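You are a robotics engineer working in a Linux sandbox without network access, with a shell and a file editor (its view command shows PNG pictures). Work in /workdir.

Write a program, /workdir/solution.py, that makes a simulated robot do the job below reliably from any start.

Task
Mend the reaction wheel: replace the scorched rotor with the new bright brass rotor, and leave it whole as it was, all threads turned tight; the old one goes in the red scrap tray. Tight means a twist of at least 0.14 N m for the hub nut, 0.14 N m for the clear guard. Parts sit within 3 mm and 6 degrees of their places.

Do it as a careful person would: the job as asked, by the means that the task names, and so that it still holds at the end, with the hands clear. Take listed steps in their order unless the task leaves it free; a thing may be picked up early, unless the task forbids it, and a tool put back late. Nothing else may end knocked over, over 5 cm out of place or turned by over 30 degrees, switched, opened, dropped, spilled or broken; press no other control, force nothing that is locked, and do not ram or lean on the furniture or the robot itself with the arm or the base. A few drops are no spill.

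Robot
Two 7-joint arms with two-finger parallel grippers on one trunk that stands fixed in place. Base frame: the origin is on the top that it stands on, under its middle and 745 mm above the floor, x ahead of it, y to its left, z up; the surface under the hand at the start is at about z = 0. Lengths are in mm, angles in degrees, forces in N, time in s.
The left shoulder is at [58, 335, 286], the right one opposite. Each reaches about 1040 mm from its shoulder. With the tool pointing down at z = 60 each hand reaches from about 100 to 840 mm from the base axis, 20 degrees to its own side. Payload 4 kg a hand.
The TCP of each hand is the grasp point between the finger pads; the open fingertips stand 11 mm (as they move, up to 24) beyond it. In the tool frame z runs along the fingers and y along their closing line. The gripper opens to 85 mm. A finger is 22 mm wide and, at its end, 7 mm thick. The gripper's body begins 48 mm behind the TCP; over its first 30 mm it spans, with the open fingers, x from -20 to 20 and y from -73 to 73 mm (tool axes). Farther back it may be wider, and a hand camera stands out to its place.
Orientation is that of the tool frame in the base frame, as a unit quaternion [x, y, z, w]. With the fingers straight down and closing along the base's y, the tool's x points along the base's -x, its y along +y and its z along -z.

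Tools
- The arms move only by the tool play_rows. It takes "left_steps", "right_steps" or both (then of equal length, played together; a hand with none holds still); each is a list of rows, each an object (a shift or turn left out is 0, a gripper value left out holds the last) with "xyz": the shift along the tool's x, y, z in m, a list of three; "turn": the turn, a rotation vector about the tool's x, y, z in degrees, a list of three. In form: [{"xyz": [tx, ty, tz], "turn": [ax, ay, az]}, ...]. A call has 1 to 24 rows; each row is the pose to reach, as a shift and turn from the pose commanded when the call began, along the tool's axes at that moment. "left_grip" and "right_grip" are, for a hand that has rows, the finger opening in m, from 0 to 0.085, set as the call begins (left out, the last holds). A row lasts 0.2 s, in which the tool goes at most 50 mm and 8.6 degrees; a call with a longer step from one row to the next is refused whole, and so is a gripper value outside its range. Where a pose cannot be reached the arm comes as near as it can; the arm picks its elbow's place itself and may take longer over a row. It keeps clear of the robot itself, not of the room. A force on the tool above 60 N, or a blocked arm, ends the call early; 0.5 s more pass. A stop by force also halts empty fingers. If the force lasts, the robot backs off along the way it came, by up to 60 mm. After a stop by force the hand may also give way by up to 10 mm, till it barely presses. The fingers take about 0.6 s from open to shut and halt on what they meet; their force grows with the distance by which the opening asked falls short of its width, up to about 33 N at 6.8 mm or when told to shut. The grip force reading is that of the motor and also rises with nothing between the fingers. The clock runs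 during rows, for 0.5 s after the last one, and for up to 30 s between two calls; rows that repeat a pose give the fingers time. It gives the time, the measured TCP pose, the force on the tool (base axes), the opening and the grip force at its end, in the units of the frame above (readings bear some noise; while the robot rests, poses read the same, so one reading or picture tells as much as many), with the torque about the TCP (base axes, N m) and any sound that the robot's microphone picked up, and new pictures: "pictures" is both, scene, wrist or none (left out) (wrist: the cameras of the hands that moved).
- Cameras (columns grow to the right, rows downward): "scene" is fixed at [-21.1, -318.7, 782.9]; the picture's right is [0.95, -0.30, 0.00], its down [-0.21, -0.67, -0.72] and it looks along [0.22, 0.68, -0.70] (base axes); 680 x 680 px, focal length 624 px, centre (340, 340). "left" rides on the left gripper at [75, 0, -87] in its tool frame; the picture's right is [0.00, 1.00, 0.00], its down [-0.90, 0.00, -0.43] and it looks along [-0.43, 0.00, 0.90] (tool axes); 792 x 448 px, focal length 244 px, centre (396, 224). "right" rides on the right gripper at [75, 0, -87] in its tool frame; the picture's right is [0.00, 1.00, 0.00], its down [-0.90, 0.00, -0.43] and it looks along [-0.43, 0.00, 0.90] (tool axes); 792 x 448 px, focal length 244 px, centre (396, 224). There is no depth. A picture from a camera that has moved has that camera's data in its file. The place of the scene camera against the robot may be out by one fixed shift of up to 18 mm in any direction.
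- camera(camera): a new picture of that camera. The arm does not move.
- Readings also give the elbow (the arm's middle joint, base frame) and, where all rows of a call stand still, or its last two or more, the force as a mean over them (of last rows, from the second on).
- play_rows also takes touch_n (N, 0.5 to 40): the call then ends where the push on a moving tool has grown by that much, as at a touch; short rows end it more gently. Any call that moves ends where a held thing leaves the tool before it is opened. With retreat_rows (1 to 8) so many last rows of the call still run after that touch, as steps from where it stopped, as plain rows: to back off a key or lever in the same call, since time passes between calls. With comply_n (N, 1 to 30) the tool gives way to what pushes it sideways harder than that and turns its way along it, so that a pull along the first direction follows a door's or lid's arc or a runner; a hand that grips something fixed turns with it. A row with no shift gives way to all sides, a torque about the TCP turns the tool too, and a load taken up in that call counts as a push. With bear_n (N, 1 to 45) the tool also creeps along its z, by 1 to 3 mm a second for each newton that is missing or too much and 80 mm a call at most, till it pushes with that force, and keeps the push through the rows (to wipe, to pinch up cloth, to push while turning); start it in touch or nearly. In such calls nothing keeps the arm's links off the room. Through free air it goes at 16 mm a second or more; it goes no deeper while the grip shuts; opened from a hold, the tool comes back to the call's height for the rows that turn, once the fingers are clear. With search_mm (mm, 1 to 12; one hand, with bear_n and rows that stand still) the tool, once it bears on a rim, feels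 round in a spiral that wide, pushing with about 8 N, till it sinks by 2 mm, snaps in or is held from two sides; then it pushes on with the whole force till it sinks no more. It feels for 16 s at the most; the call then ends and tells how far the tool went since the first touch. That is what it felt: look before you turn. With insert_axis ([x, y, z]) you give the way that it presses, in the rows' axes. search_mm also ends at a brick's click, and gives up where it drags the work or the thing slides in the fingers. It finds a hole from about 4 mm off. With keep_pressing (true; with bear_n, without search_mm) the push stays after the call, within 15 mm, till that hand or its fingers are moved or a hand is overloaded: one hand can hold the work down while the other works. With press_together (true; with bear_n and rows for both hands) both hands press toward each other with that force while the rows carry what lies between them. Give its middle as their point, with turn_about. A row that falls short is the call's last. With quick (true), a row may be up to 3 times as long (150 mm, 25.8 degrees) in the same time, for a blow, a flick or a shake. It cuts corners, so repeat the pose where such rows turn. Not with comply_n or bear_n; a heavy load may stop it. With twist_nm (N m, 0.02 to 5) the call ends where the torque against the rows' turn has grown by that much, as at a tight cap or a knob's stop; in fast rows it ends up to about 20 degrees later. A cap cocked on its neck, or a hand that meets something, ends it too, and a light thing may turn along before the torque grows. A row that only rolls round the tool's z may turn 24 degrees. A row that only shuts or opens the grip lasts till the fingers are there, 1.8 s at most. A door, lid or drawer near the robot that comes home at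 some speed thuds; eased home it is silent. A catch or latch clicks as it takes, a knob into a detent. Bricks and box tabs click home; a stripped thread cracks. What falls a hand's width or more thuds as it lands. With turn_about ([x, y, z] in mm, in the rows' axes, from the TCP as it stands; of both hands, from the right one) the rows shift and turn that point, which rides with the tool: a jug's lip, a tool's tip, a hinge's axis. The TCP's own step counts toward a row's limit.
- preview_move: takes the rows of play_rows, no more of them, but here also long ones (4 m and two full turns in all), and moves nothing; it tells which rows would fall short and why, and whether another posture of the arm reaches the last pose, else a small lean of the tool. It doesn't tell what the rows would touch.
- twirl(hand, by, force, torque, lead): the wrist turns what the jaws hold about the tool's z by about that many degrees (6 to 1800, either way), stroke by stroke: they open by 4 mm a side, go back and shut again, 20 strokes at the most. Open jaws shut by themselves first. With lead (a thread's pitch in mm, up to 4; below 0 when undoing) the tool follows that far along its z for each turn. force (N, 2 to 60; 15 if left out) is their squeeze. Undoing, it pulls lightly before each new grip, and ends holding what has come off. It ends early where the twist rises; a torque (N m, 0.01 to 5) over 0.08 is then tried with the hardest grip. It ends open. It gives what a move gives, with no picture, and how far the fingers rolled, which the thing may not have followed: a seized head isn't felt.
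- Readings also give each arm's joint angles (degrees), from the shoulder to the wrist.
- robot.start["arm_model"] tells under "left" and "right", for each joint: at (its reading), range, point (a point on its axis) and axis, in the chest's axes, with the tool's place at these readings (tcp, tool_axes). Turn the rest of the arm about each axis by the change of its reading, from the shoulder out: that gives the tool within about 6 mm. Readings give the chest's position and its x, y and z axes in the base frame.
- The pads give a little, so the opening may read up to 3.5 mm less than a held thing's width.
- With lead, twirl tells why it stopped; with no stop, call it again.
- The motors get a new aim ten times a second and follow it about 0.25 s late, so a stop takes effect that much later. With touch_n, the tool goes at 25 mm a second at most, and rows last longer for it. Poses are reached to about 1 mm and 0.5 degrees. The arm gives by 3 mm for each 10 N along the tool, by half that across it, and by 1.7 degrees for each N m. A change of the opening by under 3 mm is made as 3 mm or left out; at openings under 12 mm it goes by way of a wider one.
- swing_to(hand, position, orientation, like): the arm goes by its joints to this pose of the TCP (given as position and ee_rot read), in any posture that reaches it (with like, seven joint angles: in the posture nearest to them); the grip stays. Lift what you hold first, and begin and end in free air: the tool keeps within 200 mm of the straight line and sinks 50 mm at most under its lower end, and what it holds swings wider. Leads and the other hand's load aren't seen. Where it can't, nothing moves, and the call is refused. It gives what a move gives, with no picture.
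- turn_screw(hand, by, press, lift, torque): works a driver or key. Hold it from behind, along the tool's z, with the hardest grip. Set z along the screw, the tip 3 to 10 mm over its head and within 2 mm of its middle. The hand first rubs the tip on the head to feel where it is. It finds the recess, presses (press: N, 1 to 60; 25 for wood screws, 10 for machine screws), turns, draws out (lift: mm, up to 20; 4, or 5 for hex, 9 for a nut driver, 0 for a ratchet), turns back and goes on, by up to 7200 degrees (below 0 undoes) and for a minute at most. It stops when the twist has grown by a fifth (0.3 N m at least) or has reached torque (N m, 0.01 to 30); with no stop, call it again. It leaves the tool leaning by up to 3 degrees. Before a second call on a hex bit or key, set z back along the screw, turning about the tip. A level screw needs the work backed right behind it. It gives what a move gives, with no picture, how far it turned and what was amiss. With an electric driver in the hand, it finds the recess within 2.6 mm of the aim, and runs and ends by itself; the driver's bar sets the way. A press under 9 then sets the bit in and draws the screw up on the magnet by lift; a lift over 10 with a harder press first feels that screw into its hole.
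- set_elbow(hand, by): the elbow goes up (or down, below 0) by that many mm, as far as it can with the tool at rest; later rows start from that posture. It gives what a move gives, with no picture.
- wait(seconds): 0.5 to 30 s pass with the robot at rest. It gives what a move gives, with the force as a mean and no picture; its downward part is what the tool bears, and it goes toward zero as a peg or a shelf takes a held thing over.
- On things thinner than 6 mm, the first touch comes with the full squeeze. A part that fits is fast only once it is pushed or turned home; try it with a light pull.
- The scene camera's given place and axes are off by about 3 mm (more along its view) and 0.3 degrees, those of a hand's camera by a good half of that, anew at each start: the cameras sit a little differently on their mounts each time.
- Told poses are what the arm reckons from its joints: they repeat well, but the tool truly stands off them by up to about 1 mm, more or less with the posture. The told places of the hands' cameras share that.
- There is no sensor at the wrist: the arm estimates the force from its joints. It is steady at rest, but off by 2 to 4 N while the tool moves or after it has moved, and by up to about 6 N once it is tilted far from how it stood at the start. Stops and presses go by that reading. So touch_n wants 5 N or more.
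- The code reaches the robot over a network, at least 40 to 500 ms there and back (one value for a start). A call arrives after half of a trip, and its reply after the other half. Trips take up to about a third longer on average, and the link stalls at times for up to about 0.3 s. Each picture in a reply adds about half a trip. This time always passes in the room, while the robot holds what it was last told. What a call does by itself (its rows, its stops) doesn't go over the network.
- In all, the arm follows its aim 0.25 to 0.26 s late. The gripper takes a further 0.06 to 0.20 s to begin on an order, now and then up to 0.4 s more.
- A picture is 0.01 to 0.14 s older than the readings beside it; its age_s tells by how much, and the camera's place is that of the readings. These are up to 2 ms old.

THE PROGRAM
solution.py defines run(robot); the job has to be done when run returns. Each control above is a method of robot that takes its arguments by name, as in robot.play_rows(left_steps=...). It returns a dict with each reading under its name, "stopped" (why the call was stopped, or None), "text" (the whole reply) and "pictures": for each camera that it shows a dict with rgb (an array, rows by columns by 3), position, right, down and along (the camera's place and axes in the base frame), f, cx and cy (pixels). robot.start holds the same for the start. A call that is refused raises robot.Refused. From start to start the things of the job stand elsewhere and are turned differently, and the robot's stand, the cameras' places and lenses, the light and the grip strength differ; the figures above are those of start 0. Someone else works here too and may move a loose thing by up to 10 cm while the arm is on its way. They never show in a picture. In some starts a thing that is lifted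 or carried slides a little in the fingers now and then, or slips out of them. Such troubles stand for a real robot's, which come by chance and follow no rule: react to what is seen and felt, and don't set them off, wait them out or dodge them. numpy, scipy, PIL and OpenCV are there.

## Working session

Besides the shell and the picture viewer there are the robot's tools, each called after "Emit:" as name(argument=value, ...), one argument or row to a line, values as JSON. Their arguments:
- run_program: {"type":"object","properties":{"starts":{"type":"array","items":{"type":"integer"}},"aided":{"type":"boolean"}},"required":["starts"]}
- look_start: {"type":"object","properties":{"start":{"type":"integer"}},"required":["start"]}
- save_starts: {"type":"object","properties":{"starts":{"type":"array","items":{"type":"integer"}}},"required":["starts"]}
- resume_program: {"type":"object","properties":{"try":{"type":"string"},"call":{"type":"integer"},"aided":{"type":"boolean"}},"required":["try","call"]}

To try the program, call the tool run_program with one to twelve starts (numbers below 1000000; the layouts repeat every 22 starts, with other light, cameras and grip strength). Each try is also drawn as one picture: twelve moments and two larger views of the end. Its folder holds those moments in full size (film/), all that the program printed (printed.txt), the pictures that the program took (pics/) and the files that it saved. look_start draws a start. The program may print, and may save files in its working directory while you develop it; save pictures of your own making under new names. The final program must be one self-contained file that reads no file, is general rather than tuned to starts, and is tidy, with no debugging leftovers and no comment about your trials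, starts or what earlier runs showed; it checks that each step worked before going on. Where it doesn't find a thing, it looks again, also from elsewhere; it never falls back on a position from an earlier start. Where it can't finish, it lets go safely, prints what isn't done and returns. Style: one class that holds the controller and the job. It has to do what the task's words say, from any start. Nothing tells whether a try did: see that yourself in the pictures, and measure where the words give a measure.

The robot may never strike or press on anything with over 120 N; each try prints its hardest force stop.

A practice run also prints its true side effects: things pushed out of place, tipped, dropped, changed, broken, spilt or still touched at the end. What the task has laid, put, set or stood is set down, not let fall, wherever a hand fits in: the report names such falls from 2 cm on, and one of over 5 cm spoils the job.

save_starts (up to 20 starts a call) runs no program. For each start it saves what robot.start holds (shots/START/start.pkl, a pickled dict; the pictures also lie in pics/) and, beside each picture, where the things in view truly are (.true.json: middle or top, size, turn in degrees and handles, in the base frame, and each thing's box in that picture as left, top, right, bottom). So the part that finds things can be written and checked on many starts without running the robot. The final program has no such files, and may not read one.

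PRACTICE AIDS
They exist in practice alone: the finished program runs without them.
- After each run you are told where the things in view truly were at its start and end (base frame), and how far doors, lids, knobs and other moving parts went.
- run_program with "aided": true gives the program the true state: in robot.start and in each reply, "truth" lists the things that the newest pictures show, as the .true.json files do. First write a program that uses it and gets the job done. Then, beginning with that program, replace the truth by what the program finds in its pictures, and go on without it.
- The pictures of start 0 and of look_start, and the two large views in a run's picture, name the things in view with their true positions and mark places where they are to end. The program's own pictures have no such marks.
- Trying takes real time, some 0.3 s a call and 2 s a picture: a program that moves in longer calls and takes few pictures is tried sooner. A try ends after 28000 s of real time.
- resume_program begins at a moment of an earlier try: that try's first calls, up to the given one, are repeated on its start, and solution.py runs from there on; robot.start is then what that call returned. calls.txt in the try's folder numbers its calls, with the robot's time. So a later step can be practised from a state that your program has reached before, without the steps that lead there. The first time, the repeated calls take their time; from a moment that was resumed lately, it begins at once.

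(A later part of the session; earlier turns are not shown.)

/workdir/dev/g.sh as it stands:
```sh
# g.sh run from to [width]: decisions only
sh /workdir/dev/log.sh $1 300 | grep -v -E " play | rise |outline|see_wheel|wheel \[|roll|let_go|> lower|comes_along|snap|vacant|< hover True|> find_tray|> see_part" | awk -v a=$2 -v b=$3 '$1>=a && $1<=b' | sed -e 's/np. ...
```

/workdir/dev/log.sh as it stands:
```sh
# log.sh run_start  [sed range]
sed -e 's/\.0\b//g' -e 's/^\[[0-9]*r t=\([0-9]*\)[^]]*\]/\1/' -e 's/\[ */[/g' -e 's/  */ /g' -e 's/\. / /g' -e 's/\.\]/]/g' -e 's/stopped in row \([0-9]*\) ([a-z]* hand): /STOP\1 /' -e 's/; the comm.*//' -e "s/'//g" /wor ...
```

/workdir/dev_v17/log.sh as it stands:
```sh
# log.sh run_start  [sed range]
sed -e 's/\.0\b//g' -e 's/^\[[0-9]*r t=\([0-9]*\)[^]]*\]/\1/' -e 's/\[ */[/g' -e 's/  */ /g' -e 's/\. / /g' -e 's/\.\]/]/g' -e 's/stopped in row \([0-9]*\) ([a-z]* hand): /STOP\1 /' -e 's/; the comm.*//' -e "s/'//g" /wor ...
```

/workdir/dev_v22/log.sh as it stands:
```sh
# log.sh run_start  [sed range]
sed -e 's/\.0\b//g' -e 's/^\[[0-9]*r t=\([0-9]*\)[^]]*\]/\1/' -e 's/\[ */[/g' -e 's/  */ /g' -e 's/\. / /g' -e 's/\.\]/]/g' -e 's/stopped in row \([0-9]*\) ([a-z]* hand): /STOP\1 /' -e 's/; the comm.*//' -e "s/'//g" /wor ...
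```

```bash
cd /workdir; sh dev/g.sh 022_start122 440 560 130 50
```

```text
445 > set_down [75.5 103.6 0 ] 107.97 0
454 < lower 6.11
458 < set_down True
458 > take_off scorched rotor
462 > take scorched rotor [273.5 302.4 30 ] 77.31
479 > scrap
479 > park (left, 0)
479 > hover [155.5 39.6 0 ] ([155.6 39.8 21.6],56,0) (24, 50, 90)
487 > set_down [155.5 39.6 0 ] 55.53 0
496 < lower 6.1
500 < set_down True
500 > fetch scorched rotor left 0
507 > sight_part scorched rotor ([155.1 39.4 21.6],-52,0)
507 > hover [155.1 39.4 0 ] ([155.1 39.4 21.6],-52,0)
515 < see_part [155.1 42.2 0 ]
515 < sight_part .
515 > take scorched rotor [155.1 42.2 0 ] -51.9 0
530 < fetch True
530 > sight_tray ([276 574.7 25.6],109,0)
530 > hover [276.1 574.5 39.7] ([276 574.7 25.6],109,0) (40, 70)
540 < find_tray ((0.11), array([276.1, 575.1, 37.1]))
540 < sight_tray .
540 > set_down [276.1 575.1 4 ] 108.55 0 36 8
540 not reachable [48.7 327 25.6 59.9 0 ]
540 > detours [35.9 296 65.6 72.7 0 ] [48.7 327 61.6 59.9 0 ]
540 < detours .
540 < set_down False
540 > sight_tray ([276 575.6 25.6],99,0)
540 > hover [276.1 575.1 37.1] ([276 575.6 25.6],99,0) (40, 70)
549 < find_tray ((0.12), array([276.1, 572.4, 39.7]))
549 < sight_tray .
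549 > set_down [276.1 572.4 4 ] 98.62 0 36 8
549 not reachable [48.4 325.1 25.6 50.3 0 ]
549 > detours [37 284.4 65.6 61.7 0 ] [48.4 325.1 61.6 50.3 0 ]
549 < detours .
549 < set_down False
549 > sight_tray ([276 572.8 25.6],108,0)
549 > hover [276.1 572.4 39.7] ([276 572.8 25.6],108,0) (40, 70)
559 < find_tray ((0.11), array([276.7, 573.9, 38.7]))
559 < sight_tray .
559 > set_down [276.7 573.9 4 ] 108.31 0 36 8
559 not reachable [48.5 326.5 25.6 59.8 0 ]
559 > detours [35.6 294.5 65.6 72.7 0 ] [48.5 326.5 61.6 59.8 0 ]
559 < detours .
559 < set_down False
559 > sight_tray ([276.6 574.3 25.6],108,0)
559 > hover [276.7 573.9 38.7] ([276.6 574.3 25.6],108,0) (40, 70)
```

```bash
cd /workdir; wc -l dev/p_*.py; cat dev/p_0head.py dev/p_1motion.py
```

```text
  124 dev/p_0head.py
  434 dev/p_1motion.py
  264 dev/p_2vision.py
  196 dev/p_3look.py
  291 dev/p_4skills.py
  114 dev/p_5job.py
 1423 total
"""Mend the reaction wheel: swap the scorched rotor for the brass one and close the wheel up again.

Lengths are in mm and angles in degrees, in the robot's base frame.
"""
import itertools
from collections import namedtuple

import cv2
import numpy as np
from scipy.optimize import least_squares
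from scipy.spatial.transform import Rotation

# width: where it is gripped; tip: height of the fingertips over its foot; seat: its foot on the wheel;
# pitch and thread: pitch and length of its thread, if it has one.
Part = namedtuple("Part", "radius height width tip seat pitch thread")
PARTS = {
    "guard": Part(45, 86, 34, 71.5, 12, 1.5, 4.5),
    "nut": Part(12, 12, 23, 1.5, 59, 1.25, 7.5),
    "disc": Part(18, 13, 22, 4.0, 46, 0, 0),
    "scorched rotor": Part(28, 16, 56, 1.8, 30, 0, 0),
    "brass rotor": Part(28, 16, 56, 1.8, 30, 0, 0),
}
OLD, NEW = "scorched rotor", "brass rotor"
PLATE_TOP, SHAFT_TOP, TRAY_FLOOR = 12, 68, 4
SCREW_RADIUS, SCREW_TOP = 70.71, 13.4

# The leaflet is a board that leans back; its drawings are given across and up its face, from the middle of its
# foot (the wheel from above) and from there (the other dark ones, with their radius).
LEAFLET_HALF, LEAFLET_LEAN, LEAFLET_RISE, LEAFLET_FOOT = 210, 29.5, 266, 195
LEAFLET_EYE = 126, 68
LEAFLET_MARKS = (-152, 50, 14), (-278, 31, 9), (-77, 144, 14), (24, 146, 13)

# Mixes of the logarithms of red, green and blue.
TINTS = {"light": (0.33, 0.33, 0.33), "dark": (-0.1, -0.4, -0.5), "black": (-1, 0, 0), "pale": (0.6, 0.6, -0.5),
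         "red": (1, -0.8, -0.2), "not red": (-1, 0.8, 0.2), "yellow": (0.2, 0.8, -1)}
# A round thing as it looks: its tint at one radius differs from that at another; the heights of its foot and top.
Blob = namedtuple("Blob", "tint inside outside foot top")
TRAY = Blob("red", 40, 96, 0, 30)
BLOBS = {
    "guard": Blob("light", 43.5, 50, 3, 6),
    "nut": Blob("red", 8, 16, 0, 12),
    "disc": Blob("black", 7.5, 15.5, 3, 11),
    "scorched rotor": Blob("dark", 22, 34, 0, 16),
    "brass rotor": Blob("yellow", 22, 34, 0, 16),
}
# The round outlines that each part shows from above: their radius, and their lower and upper edge.
RIMS = {"guard": ((17.2, 70, 86), (44.3, 0, 66)), "nut": ((11.8, 0, 12),), "disc": ((11, 3, 13), (18, 0, 3)),
        "scorched rotor": ((28, 0, 16),), "brass rotor": ((28, 0, 16),)}

HANDS = ("left", "right")
UPPER_ARM, FOREARM, HAND = 420.8, 314.4, 309.5
NEAREST, FARTHEST = 256, 726
CAMERA_OFFSET = 75
# Heights: of a resting hand, of an empty hand over the closed wheel, of a part's foot over the shaft and the table.
HIGH, OVER_WHEEL, OVER_SHAFT, OVER_TABLE = 400, 135, 80, 24
TABLE_MIDDLE, TABLE_REACH = (100, 0), 680
# The twist (N m) that a tight thread must hold, the twist that ends a stroke, and how far the hand presses meanwhile.
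TIGHT, TWIST_LIMIT, PRESS = 0.18, 0.38, 3
# The turn by which the hand strains a thread that has come home, to feel its twist; the pads give more on a small part.
STRAIN = {"nut": 8, "guard": 4}
# A load (N) that is more than a part weighs and less than the wheel does.
HEAVY = 5.5
# The outline of a finger and half the palm in the hand's own picture, from its centre, in focal lengths.
OPEN_FINGER = np.array([(32, 11), (48, 11), (66, 32), (82, 35), (118, 47), (146, 95), (0, 95), (0, 63), (40, 63), (45, 53),
                        (32, 32)]) / 100
SHUT_FINGER = np.array([(-2, 4), (10, 4), (17, 22), (37, 27), (72, 48), (142, 95), (0, 95), (0, 63), (0, 63), (0, 53),
                        (-2, 32)]) / 100

# A pose: the TCP, the heading of the hand's camera side, and the lean of the tool about its closing line.
Pose = namedtuple("Pose", "at heading lean")
View = namedtuple("View", "hand position axes f centre logs")


class Trouble(Exception):
    """A step did not work out."""


class Dropped(Trouble):
    """The held part left the fingers."""


def wrap(angle, period=360):
    return (angle + period / 2) % period - period / 2


def unit(angle):
    return np.stack([np.cos(np.radians(angle)), np.sin(np.radians(angle))], -1)


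def bearing(vector):
    vector = np.asarray(vector)
    return np.degrees(np.arctan2(vector[..., 1], vector[..., 0]))


def local(points, place):
    """The x and y of points in the frame of a place (x, y, turn)."""
    shift = points[..., :2] - place[:2]
    return shift @ unit(place[2]), shift @ unit(place[2] + 90)


class Mender:
    """The controller of both arms, the vision and the job."""

    def __init__(self, robot):
        self.robot = robot
        self.now = robot.start
        chest = np.array(self.now["chest position"], float)
        self.shoulder = {hand: chest + [*self.now["arm_model"][hand]["point"][0][:2], 0] for hand in HANDS}
        self.aim = {hand: self.measured(hand) for hand in HANDS}
        self.pose = {hand: Pose(at, float(bearing(turn.apply([1, 0, 0]))), 0) for hand, (at, turn) in self.aim.items()}
        self.mount = {hand: np.zeros(6) for hand in HANDS}
        self.far, self.near = sorted(HANDS, key=lambda hand: abs(self.pose[hand].at[1]))
        self.hand = self.main = self.span = None
        self.planned = False
        self.held, self.offset, self.idle_force = None, 0, 0
        self.wheel = self.tray = self.leaflet = None
        self.stack = ["scorched rotor", "disc", "nut", "guard"]
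        self.rise = {"nut": 0.0, "guard": 0.0}
        self.tight = set()
        self.loose = {}
        self.table = self.relay = None
        self.barred = []
        self.chance = np.random.default_rng(0)

    # ---------------------------------------------------------------- readings and rows

    def reading(self, name):
        return self.now[f"{self.hand}_{name}"]

    def measured(self, hand):
        return np.array(self.now[f"{hand}_position"], float), Rotation.from_quat(self.now[f"{hand}_ee_rot"])

    def rows(self, places, turns):
        """The rows that lead from the commanded pose through these tool poses."""
        at, turn = self.aim[self.hand]
        shifts = turn.inv().apply(places - at) / 1000
        rolls = (turn.inv() * turns).as_rotvec(degrees=True)
        return [{"xyz": shift.tolist(), "turn": roll.tolist()} for shift, roll in zip(shifts, rolls)]

    def play(self, places, turns, opening=None, free=True, **limits):
        """Play tool poses, one a row, and keep track of the commanded pose. Returns why it stopped, or None."""
        hand, first = self.hand, 0
        at, turn = self.aim[hand]
        swing = (turn.inv() * turns[0]).as_rotvec(degrees=True)
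        extra = int(max(np.linalg.norm(places[0] - at) / 49, np.hypot(*swing[:2]) / 3, abs(swing[2]) / 20))
        if extra:
            shares = np.arange(1, extra + 2)[:-1, None] / (extra + 1)
            places = np.r_[at + shares * (places[0] - at), places]
            turns = Rotation.concatenate([turn * Rotation.from_rotvec(shares * swing, degrees=True), turns])
        while first < len(places):
            count = int(np.ceil((len(places) - first) / np.ceil((len(places) - first) / 24)))
            swept = np.degrees((self.aim[hand][1].inv() * turns[first:first + count]).magnitude())
            count = max(1, int(np.argmax(np.append(swept, 180) > 170)))
            last = first + count - 1
            order = {f"{hand}_steps": self.rows(places[first:last + 1], turns[first:last + 1]), **limits}
            if opening is not None:
                order[f"{hand}_grip"] = opening / 1000
            length = np.linalg.norm(places[last] - self.aim[hand][0])
            self.now = self.robot.play_rows(**order)
            at, turn = self.measured(hand)
            stop = self.now["stopped"] or ("out of reach" if "out of reach" in self.now["text"] else None)
            if stop:
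                self.aim[hand] = at, turn
            else:
                gain = min(0.3 + length / 400, 0.9) if free else 0
                error = (turns[last].inv() * turn).as_rotvec()
                self.aim[hand] = (places[last] + gain * (at - places[last]),
                                  turns[last] * Rotation.from_rotvec(error * min(gain, 0.4)))
            if self.held and self.reading("gripper_width") < PARTS[self.held].width - 6:
                self.resync()
                raise Dropped(f"the {self.held} left the fingers")
            if stop:
                self.resync()
                return stop
            first = last + 1
        return None

    def resync(self):
< truncated lines 227-348 >
...way from the wall behind the leaflet."""
        depth = 0 if self.leaflet is None else local(places, self.leaflet)[1]
        return (self.bare(places[..., :2]) > 0) & (depth < LEAFLET_FOOT)

    def off_things(self, points, skip=()):
        """The distance from points to the things on the table, but for those to skip."""
        z = points[..., 2]
        gaps = [self.off_leaflet(points)]
        if self.tray is not None and "tray" not in skip:
            x, y = local(points, self.tray)
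            gaps.append(self.outside(abs(self.outside(abs(x) - 63, abs(y) - 48)) - 3, z - 30))
        if self.wheel is not None and "wheel" not in skip:
            x, y = local(points, self.wheel)
            gaps.append(self.outside(abs(x) - 60, abs(y) - 60, z - PLATE_TOP - 2))
            gaps += [self.outside(np.hypot(x, y) - radius, z - top) for radius, top in self.solids()]
        for name, foot in self.loose.items():
            if name not in skip and name != self.held:
                out = np.linalg.norm(points[..., :2] - foot[:2], axis=-1)
                gaps.append(self.outside(out - PARTS[name].radius, z - foot[2] - PARTS[name].height))
        return np.min(gaps, axis=0)

    def clearance(self, hand, polar, opening, load=None, skip=()):
        """For each polar pose: the least gap around the arm and its load, and the tilt that the pose needs."""
        places, turns, tilt = self.tool_poses(hand, polar)
        balls = self.hand_balls(opening)
        if load:
            part = PARTS[load]
            foot = self.fingertip(part.width) + part.tip
            balls = np.r_[balls, [(*(part.radius - 6) * unit(a), foot - 6, 6) for a in range(0, 360, 30)],
                          [(0, 0, foot - 6, 6)]]
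        points = places[:, None] + np.einsum("nij,kj->nki", turns.as_matrix(), balls[:, :3])
        shoulder = self.shoulder[hand]
        own = self.off_line(points, shoulder * [1, 1, 0], shoulder) - 60
        gaps = np.min([self.off_robot(hand, points), self.off_things(points, skip), own], axis=0) - balls[:, 3]
        wrists = places - HAND * turns.apply([0, 0, 1])
        elbows = self.elbows(hand, wrists)
        share = np.linspace(0, 0.8, 5)[:, None]
        links = np.concatenate([elbows[:, None] + share * (end - elbows)[:, None] for end in (wrists, shoulder)], 1)
        link_gaps = np.minimum(self.off_robot(hand, links), self.off_things(links)) - 48
        return np.minimum(gaps.min(1), link_gaps.min(1)), tilt

    # ---------------------------------------------------------------- moves

    def timed(self, way, step, roll_step=8.0, ease=True):
        """Tool poses along a polar way, one a row, of at most step mm each and gentle at both ends."""
        fine = self.filled(way, 240)
        places, turns, _ = self.tool_poses(self.hand, fine)
        cost = np.maximum(np.linalg.norm(np.diff(places, axis=0), axis=1) / step,
                          np.degrees((turns[:-1].inv() * turns[1:]).magnitude()) / roll_step)
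        clock = np.r_[0, np.cumsum(cost + 1e-9)]
        ramp = [0.3, 0.65] if ease and clock[-1] > 2.5 else []
        beats = np.array(ramp + [1] * max(1, int(np.ceil(clock[-1] - 2 * sum(ramp)))) + ramp[::-1])
        times = np.cumsum(beats) / beats.sum() * clock[-1]
        return self.tool_poses(self.hand, np.array([np.interp(times, clock, column) for column in fine.T]).T)[:2]

    def reachable(self, way):
        """Whether the robot itself finds this polar way in reach."""
        places, turns = self.timed(way, 60, 25, ease=False)
        keep = np.unique(np.linspace(0, len(places) - 1, min(len(places), 24)).round().astype(int))
        at, turn = self.aim[self.hand]
        swept = np.degrees((turn.inv() * turns[keep]).magnitude())
        keep = keep[:max(1, int(np.argmax(np.append(swept, 180) > 170)))]
        try:
            reply = self.robot.preview_move(**{f"{self.hand}_steps": self.rows(places[keep], turns[keep])})
        except self.robot.Refused:
            return True
        return "fall short" not in reply["text"]

    @staticmethod
    def filled(way, count):
        """About so many polar poses along a way."""
        return np.concatenate([np.linspace(one, other, max(count // (len(way) - 1), 3)) for one, other in zip(way, way[1:])])

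    def bare(self, places):
        """How far the bare table reaches around these places."""
        cells, room = self.table
        index = np.round((places - cells[0, 0, :2]) / (cells[1, 1, :2] - cells[0, 0, :2])).astype(int)
        return room[tuple(np.clip(index, 0, len(room) - 1).T)]

    def carrying_height(self):
        return self.grasp_pose(self.held, np.array([0, 0, OVER_TABLE]), 0, self.pose[self.hand].lean).at[2]

    def hugging(self, way):
        """A polar way, brought down to where the held part rides just clear of the table and of what stands on it."""
        fine, rises = self.filled(way, 48), np.r_[0:80:8, 96, 130, 180, 240]
        stacked = np.tile(fine, (len(rises), 1, 1))
        stacked[..., 2] = self.carrying_height() + rises[:, None]
        gaps, _ = self.clearance(self.hand, stacked.reshape(-1, 5), PARTS[self.held].width, self.held)
        places = self.tool_poses(self.hand, fine)[0][:, :2]
        costs = rises[:, None] + 2 * np.clip(11 - gaps.reshape(len(rises), -1), 0, None) ** 2
        costs[rises < 16] += 40 * (self.bare(places) < 3)
        along = np.r_[0, np.cumsum(np.linalg.norm(np.diff(places, axis=0), axis=1))]
        fine[:, 2] = (stacked[costs.argmin(0), 0, 2] - 1.5 * abs(along[:, None] - along)).max(1)
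        return [way[0], *fine, way[-1]]

    def plain_ways(self, start, end):
        """Polar ways that go straight, or up, across and down, with or without a bend inward or outward."""
        floor = max(start[2], end[2])
        ways = [[start, end]] + ([self.hugging([start, end])] if self.held else [])
        for top in [floor] + [z for z in (floor + 40, floor + 90, 310, HIGH) if z > floor + 20]:
            rise, fall = (np.r_[pose[:2], top, pose[3:]] for pose in (start, end))
            ways.append([start, rise, fall, end])
            for bulge, (first, second) in itertools.product((0, -90, 90, -200), ((0.25, 0.75), (0.02, 0.5), (0.5, 0.98))):
                out, back = rise + first * (fall - rise), rise + second * (fall - rise)
                out[3], back[3] = rise[3], fall[3]
                for via in (out, back):
                    via[1] = np.clip(via[1] + bulge, 200, 700)
                ways.append([start, rise, out, back, fall, end])
                if self.held and top == floor:
                    ways.append(self.hugging([start, out, back, end]))
        return ways

    def detours(self, start, end):
        """Polar ways through two poses that are drawn at random."""
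        def clear(ones, others):
            return self.own_clearance(np.linspace(ones, others, 14).reshape(-1, 5))[0].reshape(14, -1).min(0) > 3

        low, high, up = np.minimum(start, end), np.maximum(start, end), np.array([0, 0, 30, 0, 0])
        vias = self.chance.uniform([low[0] - 25, 190, low[2], low[3] - 30, low[4]],
                                   [high[0] + 25, 720, HIGH, high[3] + 30, high[4]], (400, 5))
        vias = vias[abs(vias[:, 3]) < 165]
        outs, backs = vias[clear(start + up, vias)], vias[clear(end + up, vias)]
        if not len(outs) or not len(backs):
            return []
        outs, backs = self.chance.choice(outs, 500), self.chance.choice(backs, 500)
        ways = [[start, start + up, outs[k], backs[k], end + up, end] for k in np.flatnonzero(clear(outs, backs))]
        ways = sorted(ways, key=lambda way: np.linalg.norm(np.diff(way, axis=0) * [7, 1, 1, 0.6, 0], axis=1).sum())[:20]
        return ways + [self.hugging(way) for way in ways if self.held]

    def own_clearance(self, polar):
        return self.clearance(self.hand, polar, max(self.reading("gripper_width"), 20), self.held)

    def best_ways(self, ways):
        """Those of the ways that keep clear of everything, the best first.

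        A part is carried low and over the table, so that it doesn't fall far if it leaves the fingers.
        """
        ranked = []
        for way in ways:
            fine = self.filled(way, 120)
            gaps, tilt = self.own_clearance(fine)
            if gaps.min() < min(3, gaps[0] - 1, gaps[-1] - 1) or abs(tilt).max() > 30:
                continue
            places = self.tool_poses(self.hand, fine)[0]
            steps = np.linalg.norm(np.diff(places, axis=0), axis=1) + 0.6 * abs(np.diff(fine[:, 3]))
            costs = 1 + np.clip(25 - gaps, 0, 25) ** 2 / 40 + abs(tilt) / 15
            if self.held:
                costs += np.clip(fine[:, 2] - self.carrying_height(), 0, None) / 4 + 20 * (self.bare(places[:, :2]) < 0)
            ranked.append((steps @ costs[1:], len(ranked), way))
        return [way for _, _, way in sorted(ranked)[:5]]

    def travel(self, goal, then=None, opening=None):
        """Go to a pose by a clear way, from which the pose "then" must be in reach too. Returns whether it did."""
        onward = [] if then is None else [self.polar(self.hand, then)]
        for _ in range(2):
            ends = self.polar(self.hand, self.pose[self.hand]), self.polar(self.hand, goal)
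            ways = (way for find in (self.plain_ways, self.detours) for way in self.best_ways(find(*ends)))
            way = next((way for way in ways if self.reachable(way + onward)), None)
            if way is None:
                break
            stop = self.play(*self.timed(way, 24 if self.held else 45), opening=opening)
            if stop is None:
                self.pose[self.hand] = goal
                return True
            if stop != "out of reach":
                raise Trouble("the arm met something on its way")
        return False

    def shift(self, goal, step=20, roll_step=8.0, **options):
        """Go straight to a pose near by. Returns why the move stopped, or None."""
        way = [self.polar(self.hand, self.pose[self.hand]), self.polar(self.hand, goal)]
        stop = self.play(*self.timed(way, step, roll_step, ease=step > 5), **options)
        if stop is None:
            self.pose[self.hand] = goal
        return stop

    def settle(self, goal, step=20, **options):
        """Go straight to a pose near by, and try again till the hand stands within half a millimetre of it."""
        for _ in range(3):
            stop = self.shift(goal, step, **options)
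            if stop or np.linalg.norm((self.measured(self.hand)[0] - goal.at) * [1, 1, 0.5]) < 0.6:
                return

    def raised(self, by, pose=None):
        pose = pose or self.pose[self.hand]
        return pose._replace(at=pose.at + [0, 0, by])

    def use(self, hand):
        """Make this the working hand; the other one goes to rest first."""
        if self.hand not in (None, hand):
            self.rest()
        self.hand = hand

    def rest(self):
        goal = self.rest_pose(self.hand)
        if np.linalg.norm(self.pose[self.hand].at - goal.at) > 5:
            if not self.travel(goal):
                raise Trouble(f"the {self.hand} hand has no clear way to its rest")
            self.square_up()

    def square_up(self):
        """Bring the arm back into its upright plane, with the hand high in free air."""
        hand = self.hand
        at, turn = self.aim[hand]
        azimuth, _, _, roll, _ = self.polar(hand, self.pose[hand])
        wrist = at - HAND * turn.apply([0, 0, 1])
        elbow = self.elbows(hand, wrist[None])[0]
        if np.linalg.norm(self.reading("elbow") - elbow) < 30:
            return
        upper, fore, tool = (bearing([link[2], link[:2] @ unit(azimuth)]) % 360
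                             for link in (elbow - self.shoulder[hand], wrist - elbow, at - wrist))
        sense = np.sign(self.robot.start["arm_model"][hand]["axis"][0][2])
        like = [sense * azimuth, wrap(upper), 0, wrap(fore - upper), 0, wrap(tool - fore), sense * roll]
        try:
            self.now = self.robot.swing_to(hand=hand, position=at.tolist(), orientation=turn.as_quat().tolist(),
                                           like=[float(angle) for angle in like])
        except self.robot.Refused:
            return
        self.aim[hand] = self.measured(hand)

    # ---------------------------------------------------------------- where and how to take a part

    def grasp_pose(self, name, foot, heading, lean=0):
        """The pose in which the hand holds a part whose foot is at this place."""
        part = PARTS[name]
        sine, cosine = np.sin(np.radians(lean)), np.cos(np.radians(lean))
        back = self.fingertip(part.width)
        ahead = (back - 6) * sine + (self.offset if name == self.held else 0)
        return Pose(np.array([*foot[:2] - ahead * unit(heading),
                              foot[2] + part.tip + 11 * abs(sine) + back * cosine]), heading, lean)

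    def wheel_pose(self, name, rise, heading):
        """The pose in which the hand holds a part on the wheel's axis, so far over its seat."""
        return self.grasp_pose(name, np.array([*self.wheel[:2], PARTS[name].seat + rise]), heading)

    def grasps(self, hand, name, foot, leans=(0, 10, -10, 20, -20, 30, -30), skip=(), spare=14):
        """The clear ways for a hand to hold a part at this place, as (cost, pose), the best first."""
        azimuth = bearing(foot[:2] - self.shoulder[hand][:2])
        poses = [self.grasp_pose(name, foot, azimuth + roll, lean) for lean in leans for roll in range(-150, 151, 10)]
        low = np.array([self.polar(hand, pose) for pose in poses])
        found = [self.clearance(hand, low + [0, 0, rise, 0, 0], PARTS[name].width + spare, skip=(name, *skip))
                 for rise in (0, 30, 60)]
        gaps, tilt = np.min([gap for gap, _ in found], axis=0), found[0][1]
        costs = np.clip(20 - gaps, 0, 20) + abs(low[:, 4]) + abs(low[:, 3]) / 30
        return [(costs[k], poses[k]) for k in np.argsort(costs) if gaps[k] > 2 and abs(tilt[k]) < 0.2]

    def stroke_ranges(self, hand):
        """The ranges of headings through which a hand can turn over the wheel, as (worth, low, high), the best first."""
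        rolls = np.arange(-140, 141, 10)
        azimuth = bearing(self.wheel[:2] - self.shoulder[hand][:2])
        gaps = np.full(len(rolls), 999.0)
        for name, rise in (("guard", 0), ("guard", 10), ("nut", 0), ("disc", 0)):
            polar = [self.polar(hand, self.wheel_pose(name, rise, azimuth + roll)) for roll in rolls]
            gap, tilt = self.clearance(hand, np.array(polar), PARTS[name].width + 14, skip=("wheel",))
            gaps = np.minimum(gaps, np.where(abs(tilt) < 0.2, gap, -1))
        return sorted(((size * 10 + min(gaps[k:k + size + 1].min(), 25) * 2 - abs(rolls[k] + size * 5) / 4,
                        azimuth + rolls[k], azimuth + rolls[k + size])
                       for size in (15, 12, 9, 6) for k in range(len(rolls) - size) if gaps[k:k + size + 1].min() > 4),
                      reverse=True)
```

```bash
cd /workdir; sed -n 1,175p dev/p_1motion.py | head -135
```

```text
    # ---------------------------------------------------------------- readings and rows

    def reading(self, name):
        return self.now[f"{self.hand}_{name}"]

    def measured(self, hand):
        return np.array(self.now[f"{hand}_position"], float), Rotation.from_quat(self.now[f"{hand}_ee_rot"])

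    def rows(self, places, turns):
        """The rows that lead from the commanded pose through these tool poses."""
        at, turn = self.aim[self.hand]
        shifts = turn.inv().apply(places - at) / 1000
        rolls = (turn.inv() * turns).as_rotvec(degrees=True)
        return [{"xyz": shift.tolist(), "turn": roll.tolist()} for shift, roll in zip(shifts, rolls)]

    def play(self, places, turns, opening=None, free=True, **limits):
        """Play tool poses, one a row, and keep track of the commanded pose. Returns why it stopped, or None."""
        hand, first = self.hand, 0
        at, turn = self.aim[hand]
        swing = (turn.inv() * turns[0]).as_rotvec(degrees=True)
        extra = int(max(np.linalg.norm(places[0] - at) / 49, np.hypot(*swing[:2]) / 3, abs(swing[2]) / 20))
        if extra:
            shares = np.arange(1, extra + 2)[:-1, None] / (extra + 1)
            places = np.r_[at + shares * (places[0] - at), places]
            turns = Rotation.concatenate([turn * Rotation.from_rotvec(shares * swing, degrees=True), turns])
        while first < len(places):
            count = int(np.ceil((len(places) - first) / np.ceil((len(places) - first) / 24)))
            swept = np.degrees((self.aim[hand][1].inv() * turns[first:first + count]).magnitude())
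            count = max(1, int(np.argmax(np.append(swept, 180) > 170)))
            last = first + count - 1
            order = {f"{hand}_steps": self.rows(places[first:last + 1], turns[first:last + 1]), **limits}
            if opening is not None:
                order[f"{hand}_grip"] = opening / 1000
            length = np.linalg.norm(places[last] - self.aim[hand][0])
            self.now = self.robot.play_rows(**order)
            at, turn = self.measured(hand)
            stop = self.now["stopped"] or ("out of reach" if "out of reach" in self.now["text"] else None)
            if stop:
                self.aim[hand] = at, turn
            else:
                gain = min(0.3 + length / 400, 0.9) if free else 0
                error = (turns[last].inv() * turn).as_rotvec()
                self.aim[hand] = (places[last] + gain * (at - places[last]),
                                  turns[last] * Rotation.from_rotvec(error * min(gain, 0.4)))
            if self.held and self.reading("gripper_width") < PARTS[self.held].width - 6:
                self.resync()
                raise Dropped(f"the {self.held} left the fingers")
            if stop:
                self.resync()
                return stop
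            first = last + 1
        return None

    def resync(self):
        """Take the measured place and heading as the hand's pose, after a move that ended early."""
        at, turn = self.measured(self.hand)
        self.pose[self.hand] = Pose(at, float(bearing(turn.apply([0, 1, 0])) + 90), self.pose[self.hand].lean)

    def grip(self, opening):
        """Set the opening with the hand at rest, and return the width that is read."""
        at, turn = self.aim[self.hand]
        self.play(np.array([at, at]), Rotation.concatenate([turn, turn]), opening=opening, free=False)
        return self.reading("gripper_width")

    # ---------------------------------------------------------------- the arm's shape and the room

    @staticmethod
    def fingertip(opening):
        """How far the fingertips stand beyond the TCP."""
        return np.interp(opening, [0, 28, 42, 56, 70, 85], [24.2, 23.8, 22.3, 19.8, 16, 11])

    def polar(self, hand, pose):
        """A pose as bearing and distance from the arm's foot, height, roll of the wrist, and lean."""
        shift = pose.at[:2] - self.shoulder[hand][:2]
        azimuth = bearing(shift)
        return np.array([azimuth, np.hypot(*shift), pose.at[2], wrap(pose.heading - azimuth), pose.lean])

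    def tool_poses(self, hand, polar):
        """Tool places and turns for polar poses, and the tilt that was added to bring the wrist in reach."""
        azimuth, radius, height, roll, lean = np.atleast_2d(polar).T
        places = np.c_[self.shoulder[hand][:2] + radius[:, None] * unit(azimuth), height]
        upright = Rotation.from_euler("ZXY", np.c_[azimuth + roll, np.full_like(roll, 180), lean], degrees=True)
        across = np.c_[unit(azimuth + 90), np.zeros_like(roll)]
        tilt = np.zeros_like(roll)
        for _ in range(8):
            turns = Rotation.from_rotvec(across * tilt[:, None], degrees=True) * upright
            span = np.linalg.norm(places - HAND * turns.apply([0, 0, 1]) - self.shoulder[hand], axis=1)
            tilt = np.clip(tilt + (np.clip(span, NEAREST, FARTHEST) - span) / 5.4, -35, 35)
        return places, turns, tilt

    def elbows(self, hand, wrists):
        """Where the elbow stands, at its highest, for these wrist places."""
        line = wrists - self.shoulder[hand]
        span = np.linalg.norm(line, axis=1, keepdims=True)
        line = line / span
        up = [0, 0, 1] - line * line[:, 2:]
        along = (span ** 2 + UPPER_ARM ** 2 - FOREARM ** 2) / (2 * span)
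        rise = np.sqrt(np.maximum(UPPER_ARM ** 2 - along ** 2, 0))
        return self.shoulder[hand] + along * line + rise * up / np.linalg.norm(up, axis=1, keepdims=True)

    def hand_balls(self, opening):
        """Balls (x, y, z, radius) in the tool frame that cover the hand."""
        tip, half = self.fingertip(opening), opening / 2
        balls = [(0, 0, -75, 34), (0, 0, -105, 40), (-40, 0, -100, 24), (84, 0, -97, 23), (55, 0, -112, 14)]
        balls += [(0, 0, z, 41) for z in (-140, -180, -220, -260)] + [(0, 0, -HAND, 54)]
        for side in (-1, 1):
            balls += [(0, side * (half - 1), tip - 11, 11), (0, side * (half + 2), tip - 28, 13),
                      (0, side * (half + 10), tip - 60, 21), (0, side * (44 + half / 5), -90, 21),
                      (58, side * 24, -145, 26)]
        return np.array(balls, float)

    def rest_pose(self, hand):
        """Where an idle hand waits: drawn in, or turned outward if its arm stands among the work."""
        if hand != self.near:
            return self.lookout(hand)
        side = np.sign(self.shoulder[hand][1])
        return Pose(np.array([self.shoulder[hand][0], self.shoulder[hand][1] + 310 * side, HIGH]), 90 * side, 0)

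    def lookout(self, hand):
        """The pose from which a hand's camera sees the table around the arm's foot."""
        return Pose(np.array([230, 250 * np.sign(self.shoulder[hand][1]), HIGH]), 0, 0)

    @staticmethod
    def outside(*overshoots):
        """The distance to a solid, from how far a point lies beyond each of its pairs of faces."""
        overshoots = np.array(np.broadcast_arrays(*overshoots))
        return np.linalg.norm(np.maximum(overshoots, 0), axis=0) + np.minimum(overshoots.max(0), 0)

    @staticmethod
    def off_line(points, one, other):
        line = np.subtract(other, one)
        share = np.clip((points - one) @ line / (line @ line), 0, 1)
        return np.linalg.norm(points - one - share[..., None] * line, axis=-1)

    def off_robot(self, hand, points):
```

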